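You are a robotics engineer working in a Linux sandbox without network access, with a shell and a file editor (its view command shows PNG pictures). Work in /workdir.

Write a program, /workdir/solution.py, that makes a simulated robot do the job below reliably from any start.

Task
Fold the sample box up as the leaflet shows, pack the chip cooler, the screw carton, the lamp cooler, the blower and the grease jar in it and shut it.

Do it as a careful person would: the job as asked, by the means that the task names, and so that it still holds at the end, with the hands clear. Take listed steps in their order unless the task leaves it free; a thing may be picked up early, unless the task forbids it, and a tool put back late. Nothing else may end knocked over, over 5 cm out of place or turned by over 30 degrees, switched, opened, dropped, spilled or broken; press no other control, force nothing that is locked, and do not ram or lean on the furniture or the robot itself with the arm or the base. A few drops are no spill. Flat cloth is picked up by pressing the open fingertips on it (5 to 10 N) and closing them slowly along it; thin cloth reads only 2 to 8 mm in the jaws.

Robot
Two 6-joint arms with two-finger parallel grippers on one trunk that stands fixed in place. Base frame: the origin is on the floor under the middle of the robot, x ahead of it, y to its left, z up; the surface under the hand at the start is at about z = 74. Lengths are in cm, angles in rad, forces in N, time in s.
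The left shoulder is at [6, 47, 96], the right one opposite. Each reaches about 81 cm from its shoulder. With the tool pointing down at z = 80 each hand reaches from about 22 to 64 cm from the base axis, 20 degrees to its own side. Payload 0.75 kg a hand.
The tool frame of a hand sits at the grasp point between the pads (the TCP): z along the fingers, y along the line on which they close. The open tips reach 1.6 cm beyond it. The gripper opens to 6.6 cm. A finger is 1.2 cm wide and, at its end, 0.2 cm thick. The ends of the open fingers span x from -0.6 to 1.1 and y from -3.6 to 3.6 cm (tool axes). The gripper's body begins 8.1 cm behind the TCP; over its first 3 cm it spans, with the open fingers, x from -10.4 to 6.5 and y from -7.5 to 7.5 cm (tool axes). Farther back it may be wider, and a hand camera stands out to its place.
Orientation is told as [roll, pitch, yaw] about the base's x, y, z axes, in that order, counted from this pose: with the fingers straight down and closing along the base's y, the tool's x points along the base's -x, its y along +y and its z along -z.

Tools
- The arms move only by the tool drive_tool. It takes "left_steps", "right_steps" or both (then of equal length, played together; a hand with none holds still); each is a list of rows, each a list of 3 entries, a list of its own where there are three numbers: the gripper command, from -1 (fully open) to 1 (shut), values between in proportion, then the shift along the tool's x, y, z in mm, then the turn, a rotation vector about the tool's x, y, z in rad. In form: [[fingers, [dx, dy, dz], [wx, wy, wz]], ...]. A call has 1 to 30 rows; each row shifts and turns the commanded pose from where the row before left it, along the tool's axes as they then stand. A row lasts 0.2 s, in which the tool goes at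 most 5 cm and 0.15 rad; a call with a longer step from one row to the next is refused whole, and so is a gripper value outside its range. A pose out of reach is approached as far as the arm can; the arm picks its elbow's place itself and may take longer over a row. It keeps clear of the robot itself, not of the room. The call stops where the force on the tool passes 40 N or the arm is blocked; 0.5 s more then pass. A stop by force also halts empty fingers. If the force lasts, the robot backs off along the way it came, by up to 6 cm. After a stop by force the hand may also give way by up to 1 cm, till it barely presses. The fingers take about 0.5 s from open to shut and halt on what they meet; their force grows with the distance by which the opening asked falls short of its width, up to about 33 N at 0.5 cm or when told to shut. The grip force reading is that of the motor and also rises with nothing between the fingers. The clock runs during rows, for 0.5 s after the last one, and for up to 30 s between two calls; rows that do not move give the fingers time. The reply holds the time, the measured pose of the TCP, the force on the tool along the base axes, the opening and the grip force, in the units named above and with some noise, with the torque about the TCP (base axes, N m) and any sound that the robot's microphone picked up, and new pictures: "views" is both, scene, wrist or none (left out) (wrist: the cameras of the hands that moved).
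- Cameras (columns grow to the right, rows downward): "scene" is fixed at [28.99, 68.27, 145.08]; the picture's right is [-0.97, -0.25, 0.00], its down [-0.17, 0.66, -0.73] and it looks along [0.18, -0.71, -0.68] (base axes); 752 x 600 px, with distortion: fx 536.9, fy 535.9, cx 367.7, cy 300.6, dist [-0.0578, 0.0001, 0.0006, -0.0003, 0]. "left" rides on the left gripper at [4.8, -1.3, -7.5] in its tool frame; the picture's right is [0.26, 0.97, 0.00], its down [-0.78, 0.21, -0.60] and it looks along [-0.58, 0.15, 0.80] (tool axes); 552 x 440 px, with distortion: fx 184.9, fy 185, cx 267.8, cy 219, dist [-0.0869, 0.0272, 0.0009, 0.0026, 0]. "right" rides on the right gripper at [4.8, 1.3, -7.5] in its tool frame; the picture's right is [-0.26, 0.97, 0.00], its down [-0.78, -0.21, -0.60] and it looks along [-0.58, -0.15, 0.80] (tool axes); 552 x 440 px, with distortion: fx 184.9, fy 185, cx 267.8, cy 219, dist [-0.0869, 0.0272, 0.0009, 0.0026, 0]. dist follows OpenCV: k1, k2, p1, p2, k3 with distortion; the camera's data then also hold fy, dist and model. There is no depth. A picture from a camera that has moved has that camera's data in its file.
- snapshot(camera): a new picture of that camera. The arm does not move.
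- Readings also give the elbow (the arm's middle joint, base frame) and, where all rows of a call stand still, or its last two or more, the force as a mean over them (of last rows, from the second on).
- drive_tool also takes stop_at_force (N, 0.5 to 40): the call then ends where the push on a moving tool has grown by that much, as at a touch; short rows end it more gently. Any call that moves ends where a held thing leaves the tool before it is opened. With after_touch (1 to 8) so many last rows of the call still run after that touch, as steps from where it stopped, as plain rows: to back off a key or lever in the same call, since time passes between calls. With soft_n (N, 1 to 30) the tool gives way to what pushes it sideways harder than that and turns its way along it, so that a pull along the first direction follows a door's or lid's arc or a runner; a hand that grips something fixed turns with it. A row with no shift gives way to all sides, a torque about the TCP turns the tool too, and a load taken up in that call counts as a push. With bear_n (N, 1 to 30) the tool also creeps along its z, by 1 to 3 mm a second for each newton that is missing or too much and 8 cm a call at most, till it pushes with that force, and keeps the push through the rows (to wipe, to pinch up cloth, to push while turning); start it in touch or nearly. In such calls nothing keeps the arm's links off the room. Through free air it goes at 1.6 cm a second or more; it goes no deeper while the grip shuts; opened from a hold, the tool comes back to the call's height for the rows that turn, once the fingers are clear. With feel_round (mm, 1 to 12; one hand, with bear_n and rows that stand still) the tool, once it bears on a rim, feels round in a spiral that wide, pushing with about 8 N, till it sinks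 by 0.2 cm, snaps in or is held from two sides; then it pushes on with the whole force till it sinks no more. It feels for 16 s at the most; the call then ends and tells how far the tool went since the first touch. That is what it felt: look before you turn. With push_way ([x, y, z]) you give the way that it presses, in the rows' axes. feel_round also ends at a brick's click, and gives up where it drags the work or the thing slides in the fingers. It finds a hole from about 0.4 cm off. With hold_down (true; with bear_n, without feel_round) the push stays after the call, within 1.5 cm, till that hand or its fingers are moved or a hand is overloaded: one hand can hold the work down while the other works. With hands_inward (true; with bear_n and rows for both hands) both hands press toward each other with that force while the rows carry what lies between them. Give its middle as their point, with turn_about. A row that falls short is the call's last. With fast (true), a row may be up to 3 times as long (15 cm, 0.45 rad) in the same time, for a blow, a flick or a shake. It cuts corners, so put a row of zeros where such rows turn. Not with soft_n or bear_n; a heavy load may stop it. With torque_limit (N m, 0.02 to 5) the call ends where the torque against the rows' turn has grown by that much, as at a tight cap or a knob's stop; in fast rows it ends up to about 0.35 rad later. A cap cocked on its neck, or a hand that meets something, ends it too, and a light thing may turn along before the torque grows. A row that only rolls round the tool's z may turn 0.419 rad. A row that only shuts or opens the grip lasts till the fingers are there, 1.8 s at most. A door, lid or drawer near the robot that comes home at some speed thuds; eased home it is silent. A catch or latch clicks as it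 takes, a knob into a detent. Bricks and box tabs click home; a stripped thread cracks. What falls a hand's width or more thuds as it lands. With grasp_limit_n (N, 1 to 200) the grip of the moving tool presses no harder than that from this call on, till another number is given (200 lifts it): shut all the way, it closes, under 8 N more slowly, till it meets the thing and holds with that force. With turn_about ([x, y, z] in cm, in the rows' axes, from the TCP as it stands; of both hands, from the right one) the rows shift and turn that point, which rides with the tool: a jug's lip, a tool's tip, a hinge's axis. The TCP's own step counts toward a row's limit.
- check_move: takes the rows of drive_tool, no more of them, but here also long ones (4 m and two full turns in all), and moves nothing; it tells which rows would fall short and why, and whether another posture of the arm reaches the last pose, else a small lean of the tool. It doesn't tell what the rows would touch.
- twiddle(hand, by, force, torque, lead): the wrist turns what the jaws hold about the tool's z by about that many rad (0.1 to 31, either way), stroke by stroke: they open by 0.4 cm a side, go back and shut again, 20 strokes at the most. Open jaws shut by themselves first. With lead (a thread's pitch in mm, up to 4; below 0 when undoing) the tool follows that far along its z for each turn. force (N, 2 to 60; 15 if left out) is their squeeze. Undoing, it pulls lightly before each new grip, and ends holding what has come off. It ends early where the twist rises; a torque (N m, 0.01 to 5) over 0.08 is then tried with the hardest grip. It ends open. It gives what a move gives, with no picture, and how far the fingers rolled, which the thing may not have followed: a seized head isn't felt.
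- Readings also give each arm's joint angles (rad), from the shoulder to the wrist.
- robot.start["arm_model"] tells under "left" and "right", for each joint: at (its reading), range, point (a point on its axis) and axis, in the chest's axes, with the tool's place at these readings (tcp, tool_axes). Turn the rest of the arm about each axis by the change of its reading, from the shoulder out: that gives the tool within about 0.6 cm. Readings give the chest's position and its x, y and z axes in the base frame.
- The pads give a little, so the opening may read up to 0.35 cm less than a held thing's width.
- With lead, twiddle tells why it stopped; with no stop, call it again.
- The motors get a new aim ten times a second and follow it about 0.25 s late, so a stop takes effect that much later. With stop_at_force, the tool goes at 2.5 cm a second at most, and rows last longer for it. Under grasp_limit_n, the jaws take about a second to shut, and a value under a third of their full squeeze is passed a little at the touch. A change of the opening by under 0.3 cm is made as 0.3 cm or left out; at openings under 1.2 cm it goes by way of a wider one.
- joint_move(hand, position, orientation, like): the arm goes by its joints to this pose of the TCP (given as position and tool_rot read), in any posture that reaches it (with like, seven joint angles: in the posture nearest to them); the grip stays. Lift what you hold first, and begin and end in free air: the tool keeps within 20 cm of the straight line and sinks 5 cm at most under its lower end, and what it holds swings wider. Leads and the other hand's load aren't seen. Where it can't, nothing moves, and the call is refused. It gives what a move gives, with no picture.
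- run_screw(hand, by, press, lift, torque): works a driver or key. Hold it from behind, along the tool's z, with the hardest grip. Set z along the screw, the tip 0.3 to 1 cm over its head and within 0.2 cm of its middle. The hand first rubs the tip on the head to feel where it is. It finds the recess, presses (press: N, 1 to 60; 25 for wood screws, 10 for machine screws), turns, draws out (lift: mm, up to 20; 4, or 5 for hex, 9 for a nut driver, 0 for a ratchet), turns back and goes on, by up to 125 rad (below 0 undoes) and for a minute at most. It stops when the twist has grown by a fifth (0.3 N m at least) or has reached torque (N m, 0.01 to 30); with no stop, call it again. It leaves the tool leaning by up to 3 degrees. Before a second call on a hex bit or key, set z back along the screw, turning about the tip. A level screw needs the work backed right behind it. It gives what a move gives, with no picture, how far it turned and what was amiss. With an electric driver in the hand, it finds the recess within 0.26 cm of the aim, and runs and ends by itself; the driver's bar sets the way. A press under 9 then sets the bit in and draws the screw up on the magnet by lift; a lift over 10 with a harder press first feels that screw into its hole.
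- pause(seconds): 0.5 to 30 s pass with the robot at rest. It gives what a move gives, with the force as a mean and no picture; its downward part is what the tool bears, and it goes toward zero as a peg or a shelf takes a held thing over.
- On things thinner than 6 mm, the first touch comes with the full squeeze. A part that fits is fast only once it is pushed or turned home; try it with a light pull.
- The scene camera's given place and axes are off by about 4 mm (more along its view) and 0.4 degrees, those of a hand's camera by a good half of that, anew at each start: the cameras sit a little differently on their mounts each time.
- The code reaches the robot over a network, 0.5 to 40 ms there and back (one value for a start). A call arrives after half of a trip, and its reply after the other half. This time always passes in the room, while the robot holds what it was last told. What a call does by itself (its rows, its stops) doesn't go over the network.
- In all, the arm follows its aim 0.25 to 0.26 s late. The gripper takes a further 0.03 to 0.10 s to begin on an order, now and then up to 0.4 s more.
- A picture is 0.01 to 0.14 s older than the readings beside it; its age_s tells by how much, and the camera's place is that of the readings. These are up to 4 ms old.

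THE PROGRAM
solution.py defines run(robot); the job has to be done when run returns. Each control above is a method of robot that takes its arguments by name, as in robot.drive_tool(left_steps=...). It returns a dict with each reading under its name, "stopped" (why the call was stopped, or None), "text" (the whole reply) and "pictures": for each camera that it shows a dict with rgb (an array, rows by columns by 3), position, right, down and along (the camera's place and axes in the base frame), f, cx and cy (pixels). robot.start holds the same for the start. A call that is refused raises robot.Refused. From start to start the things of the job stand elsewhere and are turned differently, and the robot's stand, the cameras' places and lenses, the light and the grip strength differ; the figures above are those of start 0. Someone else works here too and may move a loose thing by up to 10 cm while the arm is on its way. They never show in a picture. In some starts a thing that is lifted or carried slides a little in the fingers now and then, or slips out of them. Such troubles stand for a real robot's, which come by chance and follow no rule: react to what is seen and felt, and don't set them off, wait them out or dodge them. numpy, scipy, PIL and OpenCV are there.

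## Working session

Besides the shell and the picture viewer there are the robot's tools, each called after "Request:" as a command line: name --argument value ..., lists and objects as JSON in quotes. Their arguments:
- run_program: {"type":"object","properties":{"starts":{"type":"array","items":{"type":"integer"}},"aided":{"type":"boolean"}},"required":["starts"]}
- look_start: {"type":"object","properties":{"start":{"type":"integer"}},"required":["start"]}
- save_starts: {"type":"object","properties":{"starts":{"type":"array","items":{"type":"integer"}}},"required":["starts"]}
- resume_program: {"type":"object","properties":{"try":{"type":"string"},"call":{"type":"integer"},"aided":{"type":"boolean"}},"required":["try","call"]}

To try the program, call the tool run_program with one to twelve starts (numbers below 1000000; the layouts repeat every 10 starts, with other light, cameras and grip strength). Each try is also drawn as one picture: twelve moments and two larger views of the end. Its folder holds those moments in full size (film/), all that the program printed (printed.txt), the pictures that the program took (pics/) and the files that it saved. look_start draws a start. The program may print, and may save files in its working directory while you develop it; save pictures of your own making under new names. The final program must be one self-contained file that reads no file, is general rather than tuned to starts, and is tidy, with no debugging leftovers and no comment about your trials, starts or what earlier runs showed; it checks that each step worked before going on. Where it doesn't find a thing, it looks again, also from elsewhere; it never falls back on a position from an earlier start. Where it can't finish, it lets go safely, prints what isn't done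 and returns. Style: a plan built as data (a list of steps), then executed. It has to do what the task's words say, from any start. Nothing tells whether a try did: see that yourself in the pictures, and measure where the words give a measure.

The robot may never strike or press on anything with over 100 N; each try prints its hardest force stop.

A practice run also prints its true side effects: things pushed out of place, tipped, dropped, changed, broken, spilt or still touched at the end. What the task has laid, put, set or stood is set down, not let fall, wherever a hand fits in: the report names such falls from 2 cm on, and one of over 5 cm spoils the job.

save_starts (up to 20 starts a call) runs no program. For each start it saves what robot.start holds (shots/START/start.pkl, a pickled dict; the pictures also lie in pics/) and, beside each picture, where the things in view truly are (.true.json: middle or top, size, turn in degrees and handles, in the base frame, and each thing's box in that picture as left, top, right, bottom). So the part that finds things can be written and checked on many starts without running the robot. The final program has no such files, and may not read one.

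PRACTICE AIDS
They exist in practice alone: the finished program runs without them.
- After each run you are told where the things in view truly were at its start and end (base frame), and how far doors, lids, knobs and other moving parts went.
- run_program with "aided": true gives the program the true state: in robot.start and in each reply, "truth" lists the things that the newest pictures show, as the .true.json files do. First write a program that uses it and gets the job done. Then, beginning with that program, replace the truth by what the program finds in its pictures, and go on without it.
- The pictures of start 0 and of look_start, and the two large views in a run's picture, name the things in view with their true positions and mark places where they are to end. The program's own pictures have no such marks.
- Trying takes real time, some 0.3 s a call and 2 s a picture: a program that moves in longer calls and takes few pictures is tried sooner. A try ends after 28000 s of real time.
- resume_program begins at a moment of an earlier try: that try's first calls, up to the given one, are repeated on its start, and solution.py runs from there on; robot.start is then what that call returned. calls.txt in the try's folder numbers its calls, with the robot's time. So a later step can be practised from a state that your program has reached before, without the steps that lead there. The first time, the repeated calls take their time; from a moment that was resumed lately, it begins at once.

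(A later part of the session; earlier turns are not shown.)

```bash
cd /workdir/dev; cat base.py kin.py arm.py
```

```text
import math
import re
from collections import namedtuple
from contextlib import suppress
import numpy as np
import cv2
from scipy.ndimage import map_coordinates
from scipy.optimize import least_squares
from scipy.spatial.distance import cdist
from scipy.spatial.transform import Rotation as Rot

R0 = np.diag([-1.0, 1.0, -1.0])
HANDS = ('left', 'right')
rad = math.radians


def unit(v):
    v = np.asarray(v, float)
    return v / np.linalg.norm(v)


def rotv(v):
    return Rot.from_rotvec(np.asarray(v, float)).as_matrix()


def logr(R):
    return Rot.from_matrix(R).as_rotvec()


def pose(R, p):
    T = np.eye(4)
    T[:3, :3] = R
    T[:3, 3] = p
    return T


def inv(T):
    return pose(T[:3, :3].T, -T[:3, :3].T @ T[:3, 3])


def xf(T, p):
    return np.asarray(p, float) @ T[:3, :3].T + T[:3, 3]


def frame(z, y):
    z = unit(z)
    y = np.asarray(y, float)
    y = unit(y - z * (y @ z))
    return np.column_stack([np.cross(y, z), y, z])


def read_pose(r, h):
    return pose(Rot.from_euler('xyz', r[h + '_tool_rot']).as_matrix() @ R0, r[h + '_position'])


def blend(A, B, t):
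    return pose(A[:3, :3] @ rotv(t * logr(A[:3, :3].T @ B[:3, :3])), A[:3, 3] * (1 - t) + B[:3, 3] * t)


def row(g, A, B):
    D = inv(A) @ B
    return [float(g), [float(v) for v in D[:3, 3] * 10], [float(v) for v in logr(D[:3, :3])]]


def nudge(x):
    """A small pose from six numbers: rotation vector, then shift."""
    return pose(rotv(x[:3]), x[3:])


def unnudge(T):
    return np.r_[logr(T[:3, :3]), T[:3, 3]]


def moved(T, shift):
    return pose(T[:3, :3], T[:3, 3] + shift)


def raised(T, h):
    return moved(T, [0, 0, h])


def backed(T, d):
    return T @ pose(np.eye(3), [0, 0, -d])
def rz(a):
    c, s = math.cos(a), math.sin(a)
    return np.array([[c, -s, 0], [s, c, 0], [0, 0, 1.0]])


def ry(a):
    c, s = math.cos(a), math.sin(a)
    return np.array([[c, 0, s], [0, 1.0, 0], [-s, 0, c]])


def wrap(a):
    return (a + math.pi) % (2 * math.pi) - math.pi


class Chain:
    """Kinematics of one arm: waist, shoulder, elbow, forearm roll, wrist pitch, wrist roll."""
    CRANK = 0.196

    def __init__(s, start, hand):
        m = start['arm_model'][hand]
        P = np.array(m['point'])
        s.S = P[1] + [0, 0, round(start['chest position'][2], 1)]
        s.L = [np.linalg.norm(P[3] - P[1]), np.linalg.norm(P[5] - P[3]), np.linalg.norm(np.array(m['tcp']) - P[5])]
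        k = math.copysign(1, m['axis'][0][2])
        s.sign = np.array([k, 1, 1, k, 1, k])
        s.range = np.sort(np.delete(np.array(m['range']), 2, 0) * s.sign[:, None], 1)

    def read(s, angles):
        return np.delete(np.array(angles), 2) * s.sign

    def links(s, q):
        Z = rz(q[0])
        E = s.S + Z @ ry(q[1] + s.CRANK)[:, 2] * s.L[0]
        F = Z @ ry(q[1] + q[2])
        W = E + F[:, 2] * s.L[1]
        G = F @ rz(q[3])
        R = G @ ry(q[4]) @ rz(q[5])
        return E, W, pose(R, W + R[:, 2] * s.L[2]), np.array([[0, 0, 1], Z[:, 1], Z[:, 1], F[:, 2], G[:, 1], R[:, 2]])

    def fk(s, q):
        return s.links(q)[2]

    def jacobian(s, q):
        E, W, T, A = s.links(q)
        return np.vstack([np.cross(A, T[:3, 3] - np.array([s.S, s.S, E, W, W, W])).T, A.T])

    def ik(s, T, near=None):
        """Joint angles for a tool pose, and by how much (cm) it lies beyond the arm's reach."""
        w = T[:3, 3] - T[:3, 2] * s.L[2] - s.S
        az, r, d = math.atan2(w[1], w[0]), math.hypot(w[0], w[1]), np.linalg.norm(w)
        over = d - (s.L[0] + s.L[1])
        d = min(d, s.L[0] + s.L[1] - 1e-3)
        a = math.atan2(r, w[2])
        a1 = a - math.acos(np.clip((s.L[0] ** 2 + d * d - s.L[1] ** 2) / (2 * s.L[0] * d), -1, 1))
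        a2 = a + math.acos(np.clip((s.L[1] ** 2 + d * d - s.L[0] ** 2) / (2 * s.L[1] * d), -1, 1))
        M = (rz(az) @ ry(a2)).T @ T[:3, :3]
        p, r1, r2 = math.acos(np.clip(M[2, 2], -1, 1)), math.atan2(M[1, 2], M[0, 2]), math.atan2(M[2, 1], -M[2, 0])
        q = np.array([az, a1 - s.CRANK, a2 - a1 + s.CRANK, r1, p, r2])
        if near is not None:
            alt = q * [1, 1, 1, 1, -1, 1] + [0, 0, 0, math.pi, 0, math.pi]
            both = [near + wrap(c - near) for c in (q, alt)]
            q = min(both, key=lambda c: np.abs(c - near).sum())
        return q, over
TIP = np.array([0.38, 0.0, 1.6])
OPEN = 6.6


class Failed(Exception):
    pass


def grip(width):
    return float(np.clip(1 - 2 * width / OPEN, -1, 1))


class Arm:
    """One arm: follows paths given for its true pose, allowing for sag, friction and calibration."""
    SAG = np.array([0, 5.1, 2.4, 2.4, 2.8, 0]) * 1e-3
    DRAG = np.array([2.7, 6.8, 2.5, 4.0, 3.5, 3.0]) * 1e-3
    STIFF = np.array([167.0, 250, 240, 67, 170, 20])
    LOAD_DRAG = np.array([0, 2.7, 2.8, 0, 2.0, 0]) * 1e-3

    def __init__(s, start, hand):
        s.hand, s.chain = hand, Chain(start, hand)
        s.side = 1 if s.chain.S[1] > 0 else -1
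        s.offsets, s.shift, s.mount = np.zeros(6), np.zeros(3), np.eye(4)
        s.width, s.push, s.finger = OPEN, np.zeros(3), 0
        s.bias, s.unsure = np.zeros((2, 6)), True
        s.update(start)
        s.cmd, s.q_aim, s.way = s.resting(), s.q.copy(), np.zeros(6)

    def update(s, r):
        s.read = read_pose(r, s.hand)
        s.q = s.chain.ik(s.read, s.chain.read(r[s.hand + '_joint angles']))[0]
        s.gap, s.grip_force = r[s.hand + '_grip_width'], r[s.hand + '_grip_force']

    def true(s, q):
        T = s.chain.fk(q + s.offsets)
        T[:3, 3] += s.shift
        return T

    def joints(s, T, near):
        q, over = s.chain.ik(pose(T[:3, :3], T[:3, 3] - s.shift), near)
        return q - s.offsets, over

    @property
    def now(s):
        return s.true(s.q)

    @property
    def aim(s):
        return s.true(s.q_aim)

    def weight(s, q):
        E, W, T, A = s.chain.links(q)
        u, f, z = (E - s.chain.S) / s.chain.L[0], (W - E) / s.chain.L[1], T[:3, 2] - 0.4 * T[:3, 0]
        arms = np.array([z, 3.7 * u + 2.1 * f + z, 2.1 * f + z, z, z, z])
        return np.sum(A * np.cross(arms, [0, 0, -1.0]), 1)

    def lag(s, q, way):
        g = s.weight(q)
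        learnt = s.bias[0] * (1 + way) / 2 + s.bias[1] * (1 - way) / 2
        return s.SAG * g - way * (s.DRAG + s.LOAD_DRAG * np.abs(g)) + learnt

    def resting(s):
        """The commanded pose at which the arm stays where it is without pushing."""
        return s.chain.fk(s.q - s.lag(s.q, np.zeros(6)))

    def give(s, q, F, gap):
        """How far the joints give under a force at the fingertip that touches."""
        J, tip = s.chain.jacobian(q), s.chain.fk(q)[:3, :3] @ (TIP + [0, s.finger * gap / 2, 0])
        return (J[:3].T @ F + J[3:].T @ np.cross(tip, F)) / 100 / s.STIFF

    def pressing(s, T, F):
        """The pose to aim at so that the shut fingertips, held up at T, press with force F."""
        q = s.joints(T, None)[0]
        return s.true(q + s.give(q, np.array(F, float), 0))

    def rows(s, poses, widths, pushes):
        out, at = [], s.q_aim
        for T, w, F in zip(poses, widths, pushes):
            q, _ = s.joints(T, s.q_aim)
            moved = np.abs(q - at) > 0.0015
            s.way = np.where(moved, np.sign(q - at), s.way)
            at = np.where(moved, q, at)
            relief = 1 - np.array([0, 0.5, 0, 0, 0, 0]) * min(1.0, -F[2] / 12)
            C = s.chain.fk(q - s.lag(q, s.way * relief) + s.give(q, F, w or s.gap))
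            out.append((grip(w), C))
            s.q_aim, s.width, s.push = q, w, F
        return out

    def learn(s):
        miss = np.clip(s.q - s.q_aim, -0.012, 0.012)
        s.bias[0] += 0.15 * miss * (s.way > 0) * [1, 1, 1, 0, 1, 0]
        s.bias[1] += 0.15 * miss * (s.way < 0) * [1, 1, 1, 0, 1, 0]


def span(A, B, speed, turn=None):
    """Rows needed from A to B at this speed (cm a row)."""
    D = inv(A) @ B
    return max(np.linalg.norm(D[:3, 3]) / speed, np.linalg.norm(logr(D[:3, :3])) / (turn or min(0.11, 0.08 * speed)))


class Rig:
    def __init__(s, robot):
        s.robot, s.last = robot, robot.start
        s.arms = {h: Arm(robot.start, h) for h in HANDS}
        s.left, s.right = s.arms['left'], s.arms['right']
        s.clicks = 0

    def move(s, paths, speed=2.0, width=None, push=None, free=False, rest=0, laden=False, **options):
        """Takes one or both hands through their lists of poses (of equal length) together."""
        paths = {a: [a.aim] + list(p if isinstance(p, list) else [p]) for a, p in paths.items()}
        count, times = len(next(iter(paths.values()))), []
        for k in range(count - 1):
            n = max(1, math.ceil(max(span(p[k], p[k + 1], speed) for p in paths.values()) - 1e-6))
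            times += [(k, (i + 1) / n) for i in range(n)]
        goals, shares = {}, np.minimum(1, np.arange(1, len(times) + rest + 1) / len(times))
        times += times[-1:] * rest
        for a, p in paths.items():
            w = [a.width] + list(width) if np.ndim(width) else [a.width if width is None else width] * count
            F = np.asarray((push or {}).get(a, a.push), float)
            goals[a] = a.rows([blend(p[k], p[k + 1], t) for k, t in times], [w[k] + t * (w[k + 1] - w[k]) for k, t in times],
                              [a.push + t * (F - a.push) for t in shares])
        r = s.play(goals, laden, options)
        if free:
            for a in paths:
                a.learn()
        return r

    def play(s, goals, laden, options):
        """Sends each hand's (grip, commanded pose) goals as rows. A stop is a failure, but a laden hand is told of it instead."""
        done, total = 0, len(next(iter(goals.values())))
        for call in range(total + 3):
            steps, at, index = {a: [] for a in goals}, {a: a.cmd for a in goals}, []
            for k in range(done, total):
                n = math.ceil(max(span(at[a], g[k][1], 4.9, 0.147) for a, g in goals.items()) + 1e-9)
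                if len(index) + n > 30:
                    break
                for a, g in goals.items():
                    way = [blend(at[a], g[k][1], i / n) for i in range(n + 1)]
                    steps[a] += [row(g[k][0], A, B) for A, B in zip(way, way[1:])]
                    at[a] = way[-1]
                index += [k] * n
            done = index[-1] + 1
            r = s.take(s.robot.drive_tool(**{a.hand + '_steps': rows for a, rows in steps.items()}, **options))
            for a in goals:
                a.cmd = at[a]
                if r['stopped'] or any(k.startswith(a.hand + ' hand out of reach') for k in r):
                    s.command(a, a.resting())
            for a in s.arms.values():
                if r['stopped'] and a not in goals:
                    s.command(a, a.cmd)
            if r['stopped'] and 'left the tool' in r['stopped'] and not laden:
                done = index[int(re.search(r'row (\d+)', r['stopped'])[1]) - 1]
            elif r['stopped'] or any(np.linalg.norm(a.cmd[:3, 3] - at[a][:3, 3]) > 4 for a in goals):
                for a in goals:
                    a.q_aim, a.way, a.push, a.width = a.q.copy(), np.zeros(6), np.zeros(3), min(a.gap, OPEN) if a.width else 0
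                if laden:
                    return dict(r, stopped=r['stopped'] or 'out of reach')
                raise Failed('a hand was stopped on its way')
            if done == total:
                break
        return r

    def command(s, a, T):
        """Sets a hand's commanded pose outright, for the start, a stop or a row out of reach leave it only roughly known."""
        angles = Rot.from_matrix(T[:3, :3] @ R0).as_euler('xyz')
        try:
            r = s.robot.joint_move(hand=a.hand, position=T[:3, 3].tolist(), orientation=angles.tolist(), like=list(s.last[a.hand + '_joint angles']))
            a.unsure = bool(r['stopped'])
        except s.robot.Refused:
            note('refused')
            way = [blend(a.resting(), T, t) for t in np.linspace(0, 1, 4)]
            r = s.robot.drive_tool(**{a.hand + '_steps': [row(grip(a.width), A, B) for A, B in zip(way, way[1:])]})
            a.unsure = True
        s.take(r)
        a.cmd = a.resting() if r['stopped'] else T

    def dwell(s, seconds):
        """Holds still: a crease that is kept bent for some seconds springs back less."""
        return s.take(s.robot.pause(seconds=seconds))

    def relax(s, arm):
        """Makes the pose that a hand has got to its aim, so that it stops straining against what it holds."""
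        arm.q_aim = arm.q.copy()
        s.move({arm: arm.aim}, rest=1)

    def insist(s, arm, limit, rounds=2):
        """Pushes harder, up to a limit, while a load keeps the fingertips from their aim; returns how far off they stay."""
        for k in range(rounds + 1):
            miss = xf(arm.aim, TIP) - xf(arm.now, TIP)
            if np.linalg.norm(miss) < 0.25 or k == rounds:
                return np.linalg.norm(miss)
            yields = np.array([xf(arm.true(arm.q + arm.give(arm.q, F, 0)), TIP) - xf(arm.now, TIP) for F in np.eye(3)]).T
            F = arm.push + np.linalg.solve(yields, miss)
            s.move({arm: arm.aim}, push={arm: F * min(1, limit / np.linalg.norm(F))}, rest=1)

    def take(s, r):
        s.last = r
        for a in s.arms.values():
            a.update(r)
        s.clicks += r.get('heard', '').count('click')
        return r


def tip_pose(R, p, tip=TIP):
    return pose(R, np.asarray(p, float) - R @ tip)


def lean(az, tilt):
    az, tilt = rad(az), rad(tilt)
    return np.array([math.sin(tilt) * math.cos(az), math.sin(tilt) * math.sin(az), -math.cos(tilt)])
```

```bash
cd /workdir/dev; cat job.py fold.py
```

```text
class Bench:
    """The robot at its table: getting about, calibrating and keeping track of the box."""

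    def __init__(s, robot):
        s.rig = Rig(robot)
        s.left, s.right = s.rig.left, s.rig.right
        s.box, s.scene, s.table_edge, s.goods, s.setbacks = None, None, None, {}, 0

    def other(s, arm):
        return s.right if arm is s.left else s.left

    def things(s, without=()):
        """Points on the box and the loose things, without the named panels and things."""
        box = [skin(s.box.frames(), without)] if s.box else []
        return np.vstack([[[0, 0, 0]]] + box + [good_points(n, place) for n, place in s.goods.items() if n not in without])

    def go(s, arm, goal, width=None, margin=1.5, **options):
        """Takes a hand to a pose through free air, by way of higher poses where the direct way isn't clear."""
        if arm.unsure:
            s.rig.command(arm, arm.cmd)
        things, start, best = s.things(), arm.aim, (-np.inf, None)
        gaps = {arm.width, arm.width if width is None else width}
        inward = unit(arm.chain.S - start[:3, 3]) * [1, 1, 0]
        for h, back in ((0, 0), (5, 0), (10, 0), (16, 0), (10, 10), (20, 12)):
            via = [pose(T[:3, :3], raised(T, h)[:3, 3] + back * inward) for T in (start, goal)] if h else []
            q = [arm.q_aim] + [arm.joints(T, None)[0] for T in via + [goal]]
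            path = []
            for a, b in zip(q, q[1:]):
                n = 1 + int(span(arm.true(a), arm.true(b), 3.0) + 2 * np.abs(b - a).max())
                path += list(np.linspace(a, b, n + 1)[1:])
            room = [min(clearance(arm, c, g, things, s.other(arm)) for g in gaps) for c in path]
            worth = min(room) - min(margin, room[-1] - 0.1, clearance(arm, q[0], arm.width, things, s.other(arm)) - 0.1)
            if worth > best[0]:
                best = worth, path
            if worth >= 0:
                break
        note_if(best[0] < -0.5, 'tight way', round(best[0], 1))
        return s.rig.move({arm: [arm.true(c) for c in best[1]]}, **{'speed': 4.0, 'free': True, 'width': width, **options})

    def park(s, arm, **options):
        return s.go(arm, tip_pose(frame(lean(0, 0), [0, 1, 0]), [33, 44 * arm.side, 96]), **options)

    def view(s, camera):
        """A picture from a hand's camera or the scene's, placed as calibrated."""
        arm = s.rig.arms.get(camera)
        view = View(s.rig.robot.snapshot(camera=camera)['pictures'][camera], arm)
        if arm:
            view.T = arm.now @ view.seat @ arm.mount
        elif s.scene is not None:
            view.T = s.scene
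        return view

    def survey_poses(s, arm, count):
        """Easy poses over the blank that differ as much as may be in their joint angles."""
        rng, options = np.random.default_rng(1), []
        for p in rng.uniform([-12, 5 * arm.side - 13, 6, -180, 0, -180], [12, 5 * arm.side + 13 + 8 * (arm.side > 0), 12, 180, 40, 180], (700, 6)):
            T = tip_pose(frame(lean(p[3], p[4]), lean(p[5], 90)), xf(s.box.pose, p[:3]))
            ahead = units(xf(inv(T), xf(s.box.pose, FLAT)) - [4.8, 0, -7.5])
            if strain(arm, T) < 0.4 and np.sum((ahead[:, 2] > 0.6) & (ahead[:, 0] > -0.55)) > 80:
                options.append((T, arm.joints(T, None)[0] * [3, 3, 3, 1.5, 2, 1]))
        chosen = [options[0]]
        while len(chosen) < count:
            chosen.append(max(options, key=lambda o: min(np.linalg.norm(o[1] - c[1]) for c in chosen)))
        return [T for T, q in sorted(chosen, key=lambda o: o[1][5])]

    def survey(s):
        """Finds the flat blank and, by looking at it from many poses, how the arms differ from their readings."""
        for arm in (s.left, s.right):
            s.park(arm, width=OPEN)
        for attempt in range(4):
            s.scene, s.box = None, None
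            scene = s.view('scene')
            s.box = Box(find_blank(scene))
            first = sight_blank(scene, s.box.pose, 0.005)
            if not first:
                continue
            sights, fingers = [(scene, *first)], []
            for arm in (s.right, s.left):
                views = []
                for T in s.survey_poses(arm, 8):
                    s.go(arm, T, margin=3, rest=1)
                    views.append(s.view(arm.hand))
                    seen = sight_blank(views[-1], s.box.pose, 0.1)
                    sights += [(views[-1], *seen)] if seen else []
                fingers.append((views[0], sight_fingers(views)))
                s.park(arm)
            last = sight_blank(s.view('scene'), s.box.pose, 0.005)
            still = last and np.abs(xf(last[0] @ inv(first[0]), FLAT) - FLAT)[:, :2].max() < 0.4
            note('survey', [sum(v.arm is a for v, *_ in sights) for a in (s.left, s.right)], still)
            if still and all(sum(v.arm is a for v, *_ in sights) >= 5 for a in (s.left, s.right)):
                s.box = Box(calibrate([s.left, s.right], sights, fingers, s.box.state[:3]))
                s.scene = s.box.pose @ first[0]
                s.table_edge = find_table_edge(s.view('scene'))
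                return
        raise Failed('the flat box was not found')

    def look(s, *arms, slid=1.0, earlier=()):
        """Updates the box's place and angles from the scene's camera, the given hands' and earlier views; returns how well they agree."""
        sights = [Sight(view) for view in [s.view(c) for c in ['scene'] + [a.hand for a in arms]] + list(earlier)]
        before, tries = (s.box.state.copy(), s.box.doubt.copy()), []
        for doubt, shift in [(slid, (0, 0))] + [(3.0, (x, y)) for x in (0, -6, 6) for y in (0, -6, 6)]:
            s.box.state, s.box.doubt = before[0].copy(), before[1].copy()
            s.box.state[:2] += shift
            count, share = s.box.fit(sights, doubt)
            tries.append((count, share, s.box.state, s.box.doubt))
            if slid <= 0.5 or (share > 0.6 and count > 120):
                break
        count, share, s.box.state, s.box.doubt = max(tries, key=lambda t: t[0])
        seen(s, sights, count, share, len(tries))
        return count

    def approach(s, arm, T, width):
        """Takes a hand to a pose by the box and looks from there; it follows the box if that is found elsewhere."""
        T = inv(s.box.pose) @ T
        for attempt in range(3):
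            s.go(arm, s.box.pose @ T, width=width, rest=1)
            s.look(arm)
            if span(arm.aim, s.box.pose @ T, 2.0, 0.2) < 1:
                return

    def hover(s, arm, spot, height):
        """Holds a hand, open, where its camera has a good view of a spot."""
        azimuth = math.degrees(math.atan2(*(spot - arm.chain.S[:2])[::-1]))
        s.go(arm, tip_pose(frame(lean(azimuth, 15), lean(azimuth + 90, 90)), [*spot, height]), rest=1, width=OPEN)

    def inspect(s, panels):
        """Looks the box over with each hand in turn, when it may have moved and the named panels may stand anyhow."""
        views = []
        for arm in (s.left, s.right):
            s.hover(arm, xf(s.box.pose, [-5, 9 * arm.side, 0])[:2], TABLE + 31 if 'lid' in panels else max(TABLE + 17, s.things()[:, 2].max() + 6))
            views.append(s.view(arm.hand))
            s.park(arm)
        before, tries = s.box.state.copy(), []
        for sprung in (1.0, 0.6, 0.35):
            s.box.state = before.copy()
            for name in panels:
                s.box.expect(name, sprung * s.box[name], 20)
            tries.append((s.look(slid=2.0, earlier=views), s.box.state))
        s.box.state = max(tries, key=lambda t: t[0])[1]
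        for name in panels:
            s.box.expect(name, s.box[name], 12)
        s.look(earlier=views)

    def let_go(s):
        """Stops pushing, opens the jaws a little, draws the hands back the way they point and parks them."""
        for arm in sorted((s.left, s.right), key=lambda a: a.push.any()):
            arm.finger, low = 0, arm.now[2, 3] < TABLE + 20
            with suppress(Failed, s.rig.robot.Refused):
                s.rig.move({arm: arm.aim}, width=min(OPEN, arm.gap + 2.5 * (arm.gap > 0.05)), push={arm: [0, 0, 0]}, grasp_limit_n=200, rest=3)
                s.rig.move({arm: backed(arm.aim, 7 * low)}, speed=1.5)
                s.park(arm, width=OPEN)

    def floor(s, spot):
        x, y, _ = xf(inv(s.box.pose), [*spot, TABLE])
        return TABLE + CARD * (abs(x) < HX and abs(y) < HY)

    def sight_goods(s, view, names=GOODS):
        """Takes over the places of the things that a picture shows well, and returns their names."""
        found = []
        for name in names:
            (place, quality), period = find_good(view, name, s.floor), GOODS[name].period
            if quality > 0.7:
                before = s.goods.get(name, place)[3]
                place[3] = before + (period and (place[3] - before + period / 2) % period - period / 2)
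                s.goods[name] = place
                found.append(name)
            spotted(s, view, name, place, quality)
        return found

    def search(s, name):
        """Looks for a thing whose place isn't known, first from where the hand is and then from other places."""
        arm = s.right
        for spot in [None, None] + [(44, -24), (*(s.box.state[:2] - [4, 6]),), (52, -28), (38, -30), (46, -14), (34, -14), (48, -40)]:
            if name in s.goods:
                return
            if spot is not None:
                s.hover(arm, spot, TABLE + 15)
            elif arm.width < OPEN:
                s.rig.move({arm: arm.aim}, width=OPEN, rest=2)
            for camera in ('right', 'scene'):
                s.sight_goods(s.view(camera), [n for n in GOODS if n not in s.goods])
        if name not in s.goods:
            raise Failed(f'the {name} was not found')

    def find_goods(s):
        s.sight_goods(s.view('scene'))
        for name in GOODS:
            s.search(name)
        s.park(s.right)
def under_blank(tip, near, hold, lean):
    """The station at which the near edge of a blank, tipped about its far crease, lies this far up the outer finger's pad."""
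    edge = ry(-rad(tip)) @ ([2 * HX, 0, 0] + ry(-rad(near)) @ [WALL, 0, -FLOOR])
    return *(edge - ry(-rad(lean)) @ [0, 0, hold])[::2] - [2 * HX, 0], lean, OPEN


def pinch_side(tip, lean):
    """The station at which the jaws pinch the near side of a tipped blank."""
    return *(ry(-rad(tip)) @ [2 * HX, 0, 0] + ry(-rad(lean)) @ [0, 0, 2.7])[::2] - [2 * HX, 0], lean, 0


class Folder(Holder):
    """Gets the two sides off the table and folds them up."""

    def pin_far(s, tip, work):
        """The right hand pins the far side by its crease, clear of the blank as it will be tipped."""
        arm, flat = s.right, ['far', 'far_front', 'far_back']
        things = np.vstack([s.things(NAMES), xf(s.tipped(np.eye(4), tip), skin(s.box.frames(), flat))])
        spot = xf(s.box.pose, [HX + 1.4, -7.0, FLOOR])
        s.press(arm, s.press_pose(arm, [tip_pose(R, spot) for R in s.slants(arm, spot, (20, 30, 37, 44), (-15, 0, 15, 30, 45, 60), 30)], work, things))

    def edge_path(s, at, flip):
        """Poses in which the outer finger comes down by the near edge, takes it up, gets under it, and the jaws pinch the side."""
        near = s.box['near'] * (s.box['near'] > 6)
        least = WALL * math.sin(rad(near))
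        stations = [under_blank(tip, near, max(least, hold), lean) for tip, hold, lean in
                    ((0, 0, -8), (5, 0.1, -17), (11, 0.3, -20), (14, 1.3, -22), (23, 2.6, -42))]
        stations = [(WALL + 0.8, -FLOOR, -8, OPEN)] + stations + [pinch_side(24, -42), pinch_side(12, -28), pinch_side(0, -15)]
        return [astride(crease(s.box.frames(), 'near', at), *station, flip, 1) for station in stations]

    def inset(s, at):
        """How far the blank's near edge lies in from the table's."""
        return xf(s.box.pose, [-HX - WALL, at, 0])[0] - s.table_edge

    def take_blank(s, places):
        """Pins the flat blank and tips it up by its near edge, which takes little force, till the left hand can pinch the side."""
        arm, pinned = s.left, None

        def later(T):
            return [s.moved_with_box(P, place) for P, place in zip((s.tipped(s.bent('near', T, -50), 58), s.bent('near', T, 69)), places)]

        def cost(stance):
            path, table_in_way = s.edge_path(*stance), short_of(abs(s.inset(stance[0]) - 0.7), 1.2, 0.4)
            return 4 * effort(arm, path[:2] + path[3::2] + later(path[-1]), s.things(NAMES)) + (stance[0] / 8) ** 2 + table_in_way
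        for attempt in range(8):
            if s.box['near'] > 30:
                s.unhold(s.right)
                s.park(s.right)
                s.take_wall(arm, ['near'], lambda handle, T: 4 * effort(arm, later(T)), depth=2.7)
                return
            stance = min(((at, flip) for at in ((-3, 0, 3, 6), (-1.5, 1.5, 4.5))[(attempt + s.setbacks) % 2] for flip in FLIPS), key=cost)
            note('stance', stance, round(cost(stance), 1), s.table_edge)
            s.go(arm, raised(s.edge_path(*stance)[0], 7), width=OPEN, rest=1)
            if pinned is None or np.linalg.norm(s.box.state[:2] - pinned) > 0.6:
                s.unhold(s.right)
                s.pin_far(26, s.edge_path(*stance)[::2])
                pinned = s.box.state[:2].copy()
            s.look(arm, slid=0.5)
            path, arm.finger = s.edge_path(*stance), stance[1]
            inward, down = s.box.pose[:3, 0] * (1 if s.box['near'] < 6 else 0.2), np.array([0, 0, -1.0])
            s.rig.move({arm: raised(path[0], 1.0)}, free=True)
            s.rig.move({arm: path[0]}, speed=0.4, push={arm: 9 * down})
            where(s, arm, f'down {s.inset(stance[0]):.1f}')
            if -0.2 < s.inset(stance[0]) < 1.4:
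                s.rig.move({arm: path[1]}, speed=0.2, push={arm: 2 * inward + 3 * down})
            else:
                s.rig.move({arm: path[1]}, speed=0.3, push={arm: 8.5 * inward + 7 * down})
            where(s, arm, 'in')
            s.rig.move({arm: [path[1]] * 2}, push={arm: 8.5 * inward})
            where(s, arm, 'edge')
            s.rig.move({arm: path[2:4]}, speed=0.6)
            where(s, arm, 'lifted')
            s.rig.move({arm: path[4], s.right: s.right.aim}, speed=0.3, push={arm: 9 * inward, s.right: 24 * down - 5 * inward}, rest=1)
            where(s, arm, 'wedged')
            s.rig.move({arm: path[5], s.right: s.right.aim}, speed=0.8, push={arm: [0, 0, 0], s.right: 20 * down})
            where(s, arm, 'scooped')
            s.rig.move({arm: [blend(*path[5:7], t) for t in (0, 0, 0.3, 0.6, 1, 1)]}, width=np.linspace(5.5, 0, 6), grasp_limit_n=200, rest=2)
            where(s, arm, 'pinch')
            arm.finger = 0
            if 0.08 < arm.gap < 0.45:
                s.unhold(s.right)
                s.rig.move({arm: path[7:]}, speed=1.5, rest=1)
                s.box.expect('near', 73, 5)
                s.box.expect('far', 10, 8)
                s.look(s.right)
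                return
            s.rig.move({arm: backed(arm.aim, 4)}, width=OPEN)
            s.go(arm, raised(path[0], 9), rest=1)
            s.box.expect('near', 15, 20)
            s.look(arm)
        raise Failed('the flat box could not be lifted off the table')

    def crease_far(s, place, then):
        """Tips the blank by its pinched near side while the far one is pinned, so that the far side stays off the table."""
        arm = s.left
        if s.box['far'] > 20:
            return
        s.take_blank((place, then))
        s.drag(arm, place)

        def tip(T, *stations):
            return [s.tipped(s.bent('near', T, -bend), angle) for angle, bend in stations]
        for attempt in range(3):
            T, most = arm.aim, 58 + 4 * attempt
            s.pin_far(most, [T] + tip(T, (30, 35), (most, 50)))
            s.rig.move({arm: tip(T, *[(a, min(50, 1.1 * a)) for a in np.linspace(0, most, 7)[1:]])}, speed=1.6, push={arm: [0, 0, -1.5]}, rest=2)
            s.rig.dwell(6)
            where(s, arm, 'tipped')
            s.rig.move({arm: tip(T, (45, 48), (33, 36))}, speed=2, push={arm: [0, 0, 0]})
            s.unhold(s.right)
            s.rig.move({arm: tip(T, (22, 24), (11, 12), (0, 0))}, speed=2, rest=1)
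            s.box.expect('far', 32, 12)
            s.look(s.right)
            if s.box['far'] > 17:
                s.park(s.right)
                return
        raise Failed('the far side could not be creased')

    def turn_side(s, name, place, then=None):
        """Pinches a raised side and bends it far over, so that it springs back to nearly upright."""
        arm = s.left

        def swing(T, last):
            R = crease(s.box.frames(), name, 0)[:3, :3].T @ T[:3, 2]
            return [s.bent(name, T, a) for a in np.linspace(0, last - 90 - math.degrees(math.atan2(R[0], -R[2])), 7)]
        for attempt in range(3):
            if arm.width and s.box[name] > 79:
                return
            if arm.width:
                s.carry(place, [2.5, 3, 6])
                s.take_wall(arm, [name], lambda handle, T: 3 * effort(arm, swing(T, 144)[::3]), depth=2.7)
            else:
                s.drag(arm, place)
                s.look(slid=1.0)
            path = swing(arm.aim, 144 + 2 * attempt)
            s.rig.move({arm: path}, speed=1.5)
            s.rig.dwell(14)
            where(s, arm, 'over')
            s.rig.move({arm: path[-2:0:-1]}, speed=2)
            if then:
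                s.drag(arm, then)
            s.leave_wall(arm)
            s.box.expect(name, 82, 8)
            s.look(arm)
        raise Failed(f'the {name} side does not stay up')

    def far_stroke(s, at, flip):
        """Poses and openings in which the inner fingertip pins the floor while the outer pad takes the far side up and over."""
        gap = gap_for(WALL, max(0.0, s.box['far']), -0.7, -3)
        stations = [(-0.9, -3, OPEN), (-0.7, -3, gap)] + [(-0.5, -3, share * gap) for share in (0.85, 0.6, 0.3)] + [(-0.35, 0, 0.5), (-0.35, 30, 0.5)]
        return [astride(crease(s.box.frames(), 'far', at), u, 0.1, p, g, flip) for u, p, g in stations], [g for u, p, g in stations]

    def lift_far(s, rest, place):
        """Raises the creased far side until it stands high enough to be pinched."""
        arm = s.left
        for stroke in range(5):
            if s.box['far'] > rest:
                return
            s.carry(place, [4, 4, 8])
            things = s.things(['far', 'far_front', 'far_back'])

            def cost(stance):
                poses = s.far_stroke(*stance)[0][::3]
                return 2 * effort(arm, poses, things) + 0.01 * stance[0] ** 2 + 0.03 * abs(arm.joints(poses[0], None)[0][5] - arm.q[5])
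            stance = min(((at, flip) for at in np.linspace(-6, 6, 7) for flip in FLIPS), key=cost)
            s.approach(arm, raised(s.far_stroke(*stance)[0][0], 8), OPEN)
            (path, gaps), arm.finger = s.far_stroke(*stance), -stance[1]
            s.rig.move({arm: raised(path[0], 1.0)}, free=True)
            s.rig.move({arm: path[0]}, speed=0.4)
            s.rig.move({arm: path[:1] * 2}, push={arm: [0, 0, -18]})
            s.rig.move({arm: path[1]}, width=gaps[1], speed=0.3, grasp_limit_n=200)
            where(s, arm, 'pinned')
            s.rig.move({arm: path[2:4]}, width=gaps[2:4], speed=0.2)
            where(s, arm, 'half')
            s.rig.move({arm: path[4:6]}, width=[gaps[4], 0], speed=0.3, rest=1)
            where(s, arm, 'shut')
            s.rig.move({arm: path[6]}, speed=1.2, push={arm: [0, 0, -5]}, rest=1)
            where(s, arm, 'over')
            s.rig.move({arm: raised(path[5], 0.5)}, speed=1.0, push={arm: [0, 0, 0]})
            s.rig.move({arm: raised(path[3], 1.0)}, width=4, speed=0.6)
            arm.finger = 0
            s.rig.move({arm: raised(path[1], 8)}, width=OPEN, rest=1)
            s.box.expect('far', 50, 18)
            s.look(arm, slid=1.5)
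        raise Failed('the far side could not be raised')
```

```bash
cd /workdir/dev; cat pack.py goods.py plan.py main.py head.py room.py
```

```text
SLOTS = {'chip cooler': (-5.0, -2.6), 'screw carton': (-5.0, 3.9), 'lamp cooler': (5.3, -2.9), 'blower': (5.3, 3.9), 'grease jar': (0.3, 0.4)}
# The part of the floor (lowest and highest x, y) on which things are put, and that which the lid's flaps leave free.
AIMED, ALLOWED = np.array([[-8.45, -5.95], [8.45, 7.05]]), np.array([[-9.0, -6.5], [9.0, 8.1]])
PAD, CARRY = np.array([0.38, 0.0, 0.9]), 7.5


def grips(name, tilt):
    """The ways of holding a thing with the hand at this tilt, as tool poses in the thing's frame."""
    return [tip_pose(frame(lean(a + 90, tilt), lean(a, 90)), [0, 0, 1.2], PAD) for across in GOODS[name].across for a in (across, across + 180)]


def width_in(name, G):
    return np.ptp(GOODS[name].foot @ G[:2, 1])


class Packer(Lidder):
    """Puts the things into the open box with the right hand."""

    def lies_in(s, zone, name, place):
        P = xf(inv(s.box.pose), good_points(name, place))[:, :2]
        return np.all((zone[0] < P) & (P < zone[1]))

    def free_places(s, name):
        """The places in the box, turned every way, that lie nearest a thing's slot and leave room round it."""
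        others = s.things([n for n in NAMES if n != 'front'] + [name])
        spots = sorted(np.mgrid[-6:6.1:1.5, -3.5:4.6:1].reshape(2, -1).T, key=lambda p: np.linalg.norm(p - SLOTS[name]))
        for spot in [SLOTS[name]] + spots:
            places = [np.r_[xf(s.box.pose, [*spot, FLOOR]), s.box.state[2] + yaw] for yaw in range(0, 360, 15)]
            places = [p for p in places if s.lies_in(AIMED, name, p) and cdist(good_points(name, p)[:, :2], others[:, :2]).min() > 0.7]
            if places:
                return places
        raise Failed(f'there is no room for the {name}')

    def choose_grip(s, name, goals):
        """How to hold a thing and at which of the goals to set it down."""
        arm, start, things = s.right, good_pose(s.goods[name]), s.things(['base', name])

        def cost(T, opening):
            near = things[np.linalg.norm(things - T[:3, 3], axis=1) < 22]
            near = np.vstack([near, things[:1]])
            return strain(arm, T, near) + strain(arm, raised(T, CARRY)) + short_of(finger_gap(T, opening, near), 0.9, 0.3)
        options = []
        for tilt in (-36, -27, -18, -9, 0, 9, 18, 27, 36):
            for taking, G in sorted(((cost(start @ G, min(OPEN, width_in(name, G) + 2)), G) for G in grips(name, tilt)), key=lambda o: o[0])[:3]:
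                roll = arm.joints(start @ G, None)[0][5]
                for goal in goals:
                    T = good_pose(goal) @ G
                    turn = abs(arm.joints(T, None)[0][5] - roll)
                    options.append((taking + cost(T, width_in(name, G) + 0.9) + (tilt / 40) ** 2 + 0.1 * turn ** 2 + 50 * (turn > 2.2), G, goal))
        note('grip', name, round(min(o[0] for o in options), 1))
        return min(options, key=lambda o: o[0])[1:]

    def pick(s, name, G):
        """Takes a thing up, looking on the way down that it still lies where it was; returns whether it is held."""
        arm, width, first = s.right, width_in(name, G), s.goods[name]
        for aside in ([0, 0, 0], [-4, 0, 2], [0, 4, 2], [0, -4, 2]):
            s.go(arm, moved(backed(good_pose(first) @ G, 7), aside), width=min(OPEN, width + 2), rest=1, grasp_limit_n=200)
            if s.sight_goods(s.view('right'), [name]):
                break
        else:
            del s.goods[name]
            return False
        for height in (3.8, 0):
            if np.any(np.abs(s.goods[name] - first) > [1.2, 1.2, 1, 25]):
                note('moved', s.goods.get(name), first)
                return False
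            T = good_pose(s.goods[name]) @ G
            s.rig.move({arm: backed(T, height)}, speed=1.2, rest=1)
            if height:
                s.sight_goods(s.view('right'), [name])
        where(s, arm, 'at')
        if arm.now[2, 3] < T[2, 3] + 0.7:
            s.rig.move({arm: T}, width=0, grasp_limit_n=GOODS[name].force, rest=1)
            where(s, arm, f'gripped {width:.1f}')
            if abs(arm.gap - width + 0.15) < 0.6:
                return True
            s.rig.move({arm: T}, width=min(OPEN, width + 2), grasp_limit_n=200, rest=2)
        s.rig.move({arm: backed(T, 7)})
        return False

    def put(s, name, G, goal):
        """Carries the held thing over the wall and sets it down; where it slips out, it is left to be found again."""
        arm, T, width = s.right, good_pose(goal) @ G, s.right.gap
        del s.goods[name]
        for poses, speed in (([raised(arm.aim, CARRY)], 1.5), ([raised(T, CARRY)], 2.0), ([raised(T, 1.0)], 1.2), ([raised(T, -0.1)], 0.4)):
            r = s.rig.move({arm: poses}, speed=speed, rest=1, laden=True)
            where(s, arm, 'carry')
            if r['stopped'] or arm.gap < width - 1:
                break
        s.rig.move({arm: arm.aim}, width=min(OPEN, width + 1.1), grasp_limit_n=200, rest=2)
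        s.rig.move({arm: raised(arm.aim, max(0, T[2, 3] + CARRY - arm.aim[2, 3]))}, speed=1.5)

    def pack(s, name):
        """Packs one thing, and sees that it lies well inside the box."""
        if s.right.push.any():
            s.unhold(s.right)
            s.park(s.left)
        for attempt in range(10):
            s.search(name)
            if s.lies_in(ALLOWED, name, s.goods[name]):
                return
            s.look(slid=1.0)
            G, goal = s.choose_grip(name, s.free_places(name))
            if s.pick(name, G):
                s.put(name, G, goal)
        raise Failed(f'the {name} is not in the box')

    def check_packed(s):
        """Looks into the box once more, and packs whatever isn't seen there."""
        s.hover(s.right, xf(s.box.pose, [-3, -7, 0])[:2], TABLE + 15)
        s.goods = {}
        s.sight_goods(s.view('right'))
        for name in GOODS:
            s.pack(name)
def ring(r, count=20):
    a = np.arange(count) * 2 * math.pi / count
    return r * np.c_[np.cos(a), np.sin(a)]


def oblong(a, b):
    corners = np.array([[a, b], [-a, b], [-a, -b], [a, -b]]) / 2
    return np.vstack([np.linspace(p, q, 5, endpoint=False) for p, q in zip(corners, np.roll(corners, -1, 0))])


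def prism(outline, low, high):
    return np.vstack([np.c_[outline, np.full(len(outline), z)] for z in (low, high)])


# foot: its outline; patch: the part that has the colour; period: after which turn it looks the same (0: round);
# across: the ways in which the jaws may close on it; force: how hard they may
Good = namedtuple('Good', 'foot height colour patch period across force')
SCROLL = np.vstack([ring(2.46)[5:] + [-0.04, -0.04], [[2.5, 0], [2.55, 1.2], [2.55, 2.5], [1.2, 2.5]]])
ANY_WAY = tuple(range(0, 180, 20))
GOODS = {
    'chip cooler': Good(oblong(5, 5), 2.5, 'black', prism(oblong(4.9, 4.9), 0, 2.3), 90, (0, 90), 18),
    'screw carton': Good(oblong(5.5, 3.6), 2.2, 'tan', prism(oblong(5.5, 3.6), 0.3, 2.2), 180, (90,), 10),
    'lamp cooler': Good(ring(2.3), 2.4, 'orange', prism(ring(1.0), 2.4, 2.4), 0, ANY_WAY, 16),
    'blower': Good(SCROLL, 2.0, 'blue', prism(SCROLL, 0, 2.0), 360, (0, 90, 112, 135, 158), 12),
    'grease jar': Good(ring(1.9), 2.8, 'orange', prism(ring(1.9), 2.1, 2.8), 0, ANY_WAY, 12),
}


def good_pose(place):
    return pose(rz(rad(place[3])), place[:3])


def good_points(name, place):
    good = GOODS[name]
    return xf(good_pose(place), np.vstack([prism(good.foot, 0.8, good.height), prism(good.foot[::3] / 2, good.height, good.height)]))


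def patches(view, colour):
    """The outlines of the picture's patches of a colour; blur makes warm ones pale, so they are cut at several levels."""
    r, g, b = cv2.GaussianBlur(view.rgb.astype(np.float32), (0, 0), 0.6).transpose(2, 0, 1) + 1
    warmth, kernel = (r - g) / (r + g) * (b < 0.9 * g) * (r > 55), np.ones((3, 3), np.uint8)
    dark = cv2.morphologyEx(np.uint8((view.light < 62) & (view.green < 0.6)), cv2.MORPH_CLOSE, kernel)
    masks = {'black': [dark], 'blue': [(b > 1.22 * g) & (b > r + 40)], 'orange': [warmth > level for level in (0.04, 0.11, 0.18)],
             'tan': [warmth > 0.03, (warmth > 0.03) & (cv2.dilate(warmth, kernel, iterations=2) < 0.2)]}[colour]
    least, most = {'orange': (0.185, 1), 'tan': (0.07, 0.185)}.get(colour, (-1, 1))
    for mask in masks:
        for outline in cv2.findContours(cv2.morphologyEx(np.uint8(mask), cv2.MORPH_OPEN, kernel), cv2.RETR_EXTERNAL, cv2.CHAIN_APPROX_NONE)[0]:
            if len(outline) > 10:
                inside = cv2.drawContours(np.zeros(mask.shape, np.uint8), [outline], 0, 1, -1) > 0
                if least < np.percentile(warmth[inside], 85) < most:
                    yield outline[:, 0]


def hull(uv):
    return cv2.convexHull(np.asarray(uv, np.float32))


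def overlap(A, B):
    """What two convex outlines share, as a part of what they cover together."""
    both = max(0.0, cv2.intersectConvexConvex(A, B)[0])
    return both / (cv2.contourArea(A) + cv2.contourArea(B) - both + 1e-6)


def fit_good(view, good, contour, floor):
    """The place (x, y, z, yaw) at which a thing best explains a patch, and how well it does."""
    seen = hull((contour[:, None] + 0.4 * ring(1, 4)).reshape(-1, 2))
    x, y, _ = view.on_plane([contour.mean(0)], TABLE + good.patch[:, 2].mean())[0]

    def worth(p):
        return overlap(seen, hull(view.proj(xf(good_pose([p[0], p[1], floor(p[:2]), p[2]]), good.patch))))
    if not (26 < x < 78 and abs(y) < 60) or worth([x, y, 0]) < 0.3:
        return None, 0.0
    fits = []
    for yaw in range(0, max(1, good.period), 45):
        p = np.array([x, y, yaw], float)
        for size in (0.4, 0.2, 0.1, 0.05):
            for step in np.diag([1, 1, 20.0])[:3 if good.period else 2] * size:
                p = max((p + k * step for k in (0, -1, 1, -2, 2)), key=worth)
        fits.append((worth(p), p))
    quality, (x, y, yaw) = max(fits, key=lambda f: f[0])
    return np.array([x, y, floor((x, y)), yaw]), quality * (cv2.contourArea(contour) / cv2.contourArea(hull(contour))) ** 0.3


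def find_good(view, name, floor):
    """Where a picture shows a thing and how well that fits; floor tells the height of the ground at a spot."""
    fits = [fit_good(view, GOODS[name], contour, floor) for contour in patches(view, GOODS[name].colour)]
    return max(fits + [(None, 0.0)], key=lambda f: f[1])
class Job(Closer):
    def carry_out(s, step):
        """Does a step; after a setback it lets go, looks the box over and tries again. Returns why it gave up, if it did."""
        for s.setbacks in range(4):
            try:
                if s.setbacks and s.scene is not None:
                    s.inspect(step.panels)
                step.action(s, *step.args)
                return None
            except (Failed, s.rig.robot.Refused) as trouble:
                note('SETBACK', trouble)
                reason = str(trouble)
                s.let_go()
        return reason


# Places of the box (x, y, yaw) at which the hands reach the work in question well.
CREASE, NEAR, FAR = (41, 9, -22), (44, 21, 4), (39, 21, 2)
ENDS, FRONT, SEAT, LID = (40, 10, 0), (39, 4, -5), (42, 1, -15), (41, -1, 0)
SIDES, FRONT_PANELS, LID_PANELS = ('near', 'far'), ('front', 'rim', 'inner'), ('back', 'lid')

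# A step: what it is for, what does it, with what, and the panels that a setback in it may leave anywhere.
Step = namedtuple('Step', 'purpose action args panels', defaults=((), ()))
PLAN = [
    Step('find the flat box', Job.survey),
    Step('find the things', Job.find_goods),
    Step('get the sides off the table', Job.crease_far, (CREASE, NEAR), SIDES),
    Step('fold up the near side', Job.turn_side, ('near', NEAR, FAR), SIDES),
    Step('raise the far side', Job.lift_far, (44, FAR), SIDES),
    Step('fold up the far side', Job.turn_side, ('far', FAR), SIDES),
    Step('move the box between the hands', Job.move_box, (ENDS,), SIDES),
    Step('fold in the front ears', Job.fold_ears, ('front', 88), ('near_front', 'far_front')),
    Step('fold in the back ears', Job.fold_ears, ('back', 88), ('near_back', 'far_back')),
    Step('set the far side upright', Job.set_upright, ('far',), SIDES),
    Step('raise the front wall', Job.raise_front, (FRONT,), FRONT_PANELS),
    Step('roll the front wall over and lock it', Job.lock_front, (FRONT, SEAT), FRONT_PANELS + SIDES),
    Step('raise the lid', Job.raise_lid, (LID,), LID_PANELS),
    Step('fold in the near wing', Job.fold_flap, ('near_wing', 85), LID_PANELS + ('near_wing',)),
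    Step('fold in the far wing', Job.fold_flap, ('far_wing', 85), LID_PANELS + ('far_wing',)),
    Step('bend the tuck', Job.fold_flap, ('tuck', 45), LID_PANELS + ('tuck',)),
    *[Step('pack the ' + name, Job.pack, (name,)) for name in GOODS],
    Step('check that all five things are in', Job.check_packed),
    Step('shut the box', Job.shut, (), LID_PANELS + ('tuck',)),
]
def run(robot):
    job = Job(robot)
    for k, step in enumerate(PLAN):
        reason = job.carry_out(step)
        if reason:
            print(f'Gave up: {reason}. Not done:', '; '.join(rest.purpose for rest in PLAN[k:]))
            return
    print('The box is folded, packed and shut.')
"""Folds the flat sample box up, packs the five things into it and shuts it.

The job is the list of steps PLAN at the end of this file. The flat blank serves first to calibrate the arms and
cameras; from then on a model of the box with one angle for each crease is fitted to the pictures after every fold.
Card springs back, so each crease is bent beyond its angle and held there for a while.

Lengths are in cm and forces in N; crease angles and yaws are in degrees. In the box's own frame x points to the
far side, -y to the front wall and +y to the lid.
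"""
STAND_X, STAND_Z, LEAFLET_X = 18.3, 83.3, 66.0


def hand_boxes(side):
    """The hand behind its fingers as boxes in the tool frame: rail, camera, drive housing, wrist."""
    return np.array([[[-2.5, -7.5, -9.5], [2.0, 7.5, -7.0]],
                     [[2.0, -1.4 * side - 1, -9.0], [6.4, -1.4 * side + 1, -6.8]],
                     [[-11.5, -2.3, -12.5], [-2.0, 2.3, -8.5]],
                     [[-3.0, -3.2, -22.0], [3.0, 3.2, -9.5]]])


def hand_points(side):
    return np.array([lo + (hi - lo) * np.array(k) / 2 for lo, hi in hand_boxes(side) for k in np.ndindex(3, 3, 3)])


def body_gap(T, side, P):
    """How far points stay from the hand's body; below zero they are inside it."""
    Q = xf(inv(T), P)[:, None]
    lo, hi = hand_boxes(side).transpose(1, 0, 2)
    out = np.maximum(lo - Q, Q - hi)
    return (np.linalg.norm(np.maximum(out, 0), axis=2) + np.minimum(out.max(2), 0)).min()


def finger_gap(T, gap, P):
    """About how far points stay from the fingers; below zero they are inside one."""
    x, y, z = xf(inv(T), P).T
    back = 1.6 - z
    return np.max([-back, back - 9, gap / 2 - np.abs(y), 0.94 * (np.abs(y) - gap / 2 - np.minimum(0.2 + 0.36 * back, 2.4)),
                   0.96 * (np.abs(x - 0.38) - np.minimum(0.53 + 0.3 * back, 2.5))], 0).min()


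def panel_points(pitch=1.0):
    out = [np.c_[EDGES[:, :3]]]
    for i, P in enumerate(OUTLINES):
        G = np.stack(np.meshgrid(*[np.arange(a + pitch / 2, b, pitch) for a, b in zip(P.min(0), P.max(0))]), -1).reshape(-1, 2)
        G = G[within(P, G)]
        out.append(np.c_[np.full(len(G), i), G])
    return np.vstack(out)


SKIN = panel_points()


def skin(F, without=()):
    """Points all over the box for panel frames F, leaving out the named panels."""
    S = SKIN[~np.isin(SKIN[:, 0], [IX.get(n, -1) for n in without])]
    M = F[S[:, 0].astype(int)]
    return M[:, :3, 0] * S[:, 1:2] + M[:, :3, 1] * S[:, 2:3] + M[:, :3, 3]


def short_of(value, wanted, unit=1.0):
    return max(0.0, (wanted - value) / unit) ** 2


def strain(arm, T, things=None):
    """How awkward a pose is for an arm: about 1 for each limit that it comes near."""
    q, over = arm.joints(T, None)
    P = xf(T, hand_points(arm.side))
    cost = short_of(-over, 9, 3) + short_of(q[4], 0.4, 0.15) + short_of(1.9, q[4], 0.15) + short_of(1.1, q[1], 0.07)
    cost += short_of(2.7, abs(q[5]), 0.2) + short_of(1.6, abs(q[3]), 0.6) + short_of(room_gap(P), 2.5, 1)
    if things is not None:
        cost += short_of(body_gap(T, arm.side, things), 2, 1)
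    return cost


def effort(arm, poses, things=None):
    """The mean strain along a path, and much more where a wrist joint would have to pass its end."""
    turns = np.diff([arm.joints(T, None)[0] for T in poses], axis=0)
    return np.mean([strain(arm, T, things) for T in poses]) + 20 * np.any(np.abs(turns) > 3.0)


def room_gap(P):
    """How far points stay from the table, the robot's stand and the leaflet."""
    x, y, z = P.T
    leaflet = np.maximum(np.abs(y) - 23, 0.9 * (LEAFLET_X + 0.4 * (z - TABLE) - x))
    return np.min([z - TABLE, np.maximum(x - STAND_X, z - STAND_Z), leaflet])


def arm_line(arm, q):
    """Points along the forearm and the hand."""
    E, W, T, _ = arm.chain.links(q + arm.offsets)
    return np.vstack([np.linspace(E, W, 8), np.linspace(W, xf(T, [0, 0, -9]), 4)[1:]])


def crowding(arm, T, other, poses):
    """About 1 where an arm at this pose comes too near the other arm at any of its poses."""
    swept = np.vstack([np.vstack([xf(P, hand_points(other.side)), arm_line(other, other.joints(P, None)[0])]) for P in poses])
    return short_of(body_gap(T, arm.side, swept), 5, 1.5) + short_of(cdist(arm_line(arm, arm.joints(T, None)[0]), swept).min(), 10, 2)


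def clearance(arm, q, gap, things, other):
    """The least distance of an arm from the room, the given points and the other arm."""
    T, line = arm.true(q), arm_line(arm, q)
    P = xf(T, np.vstack([hand_points(arm.side), [[0.38, y * gap / 2, 1.6] for y in (-1, 1)]]))
    Q = np.vstack([xf(other.aim, hand_points(other.side)), other.aim[:3, 3]])
    far = arm_line(other, other.q_aim)
    return min(room_gap(P), body_gap(T, arm.side, things), finger_gap(T, gap, things), cdist(line[:8], things).min() - 4,
               body_gap(T, arm.side, Q) - 2, body_gap(T, arm.side, far) - 5, cdist(line, far).min() - 10)


def crease(F, name, at):
    """Frame on a crease: x runs out along the flat flap, z is the normal of the panel it hangs on."""
    parent, p, d, _ = PANELS[name]
    return F[IX[parent]] @ pose(rz(math.atan2(d[1], d[0])), (p[0], at, 0) if d[0] else (at, p[1], 0))


def astride(H, u, w, lean, gap, flip, finger=-1, slant=0):
    """Tool pose with the jaws across a crease, leaning inward, the inner (-1) or outer (1) fingertip at (u, w)."""
    R = ry(-rad(lean)) @ rotv([rad(slant), 0, 0]) @ frame([0, 0, -1], [flip, 0, 0])
    w += 0.55 * abs(math.sin(rad(slant)))
    w += 0.2 * max(0.0, -finger * math.sin(rad(lean)))
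    return H @ tip_pose(R, [u, 0, w], TIP + [0, finger * flip * gap / 2, 0])
```

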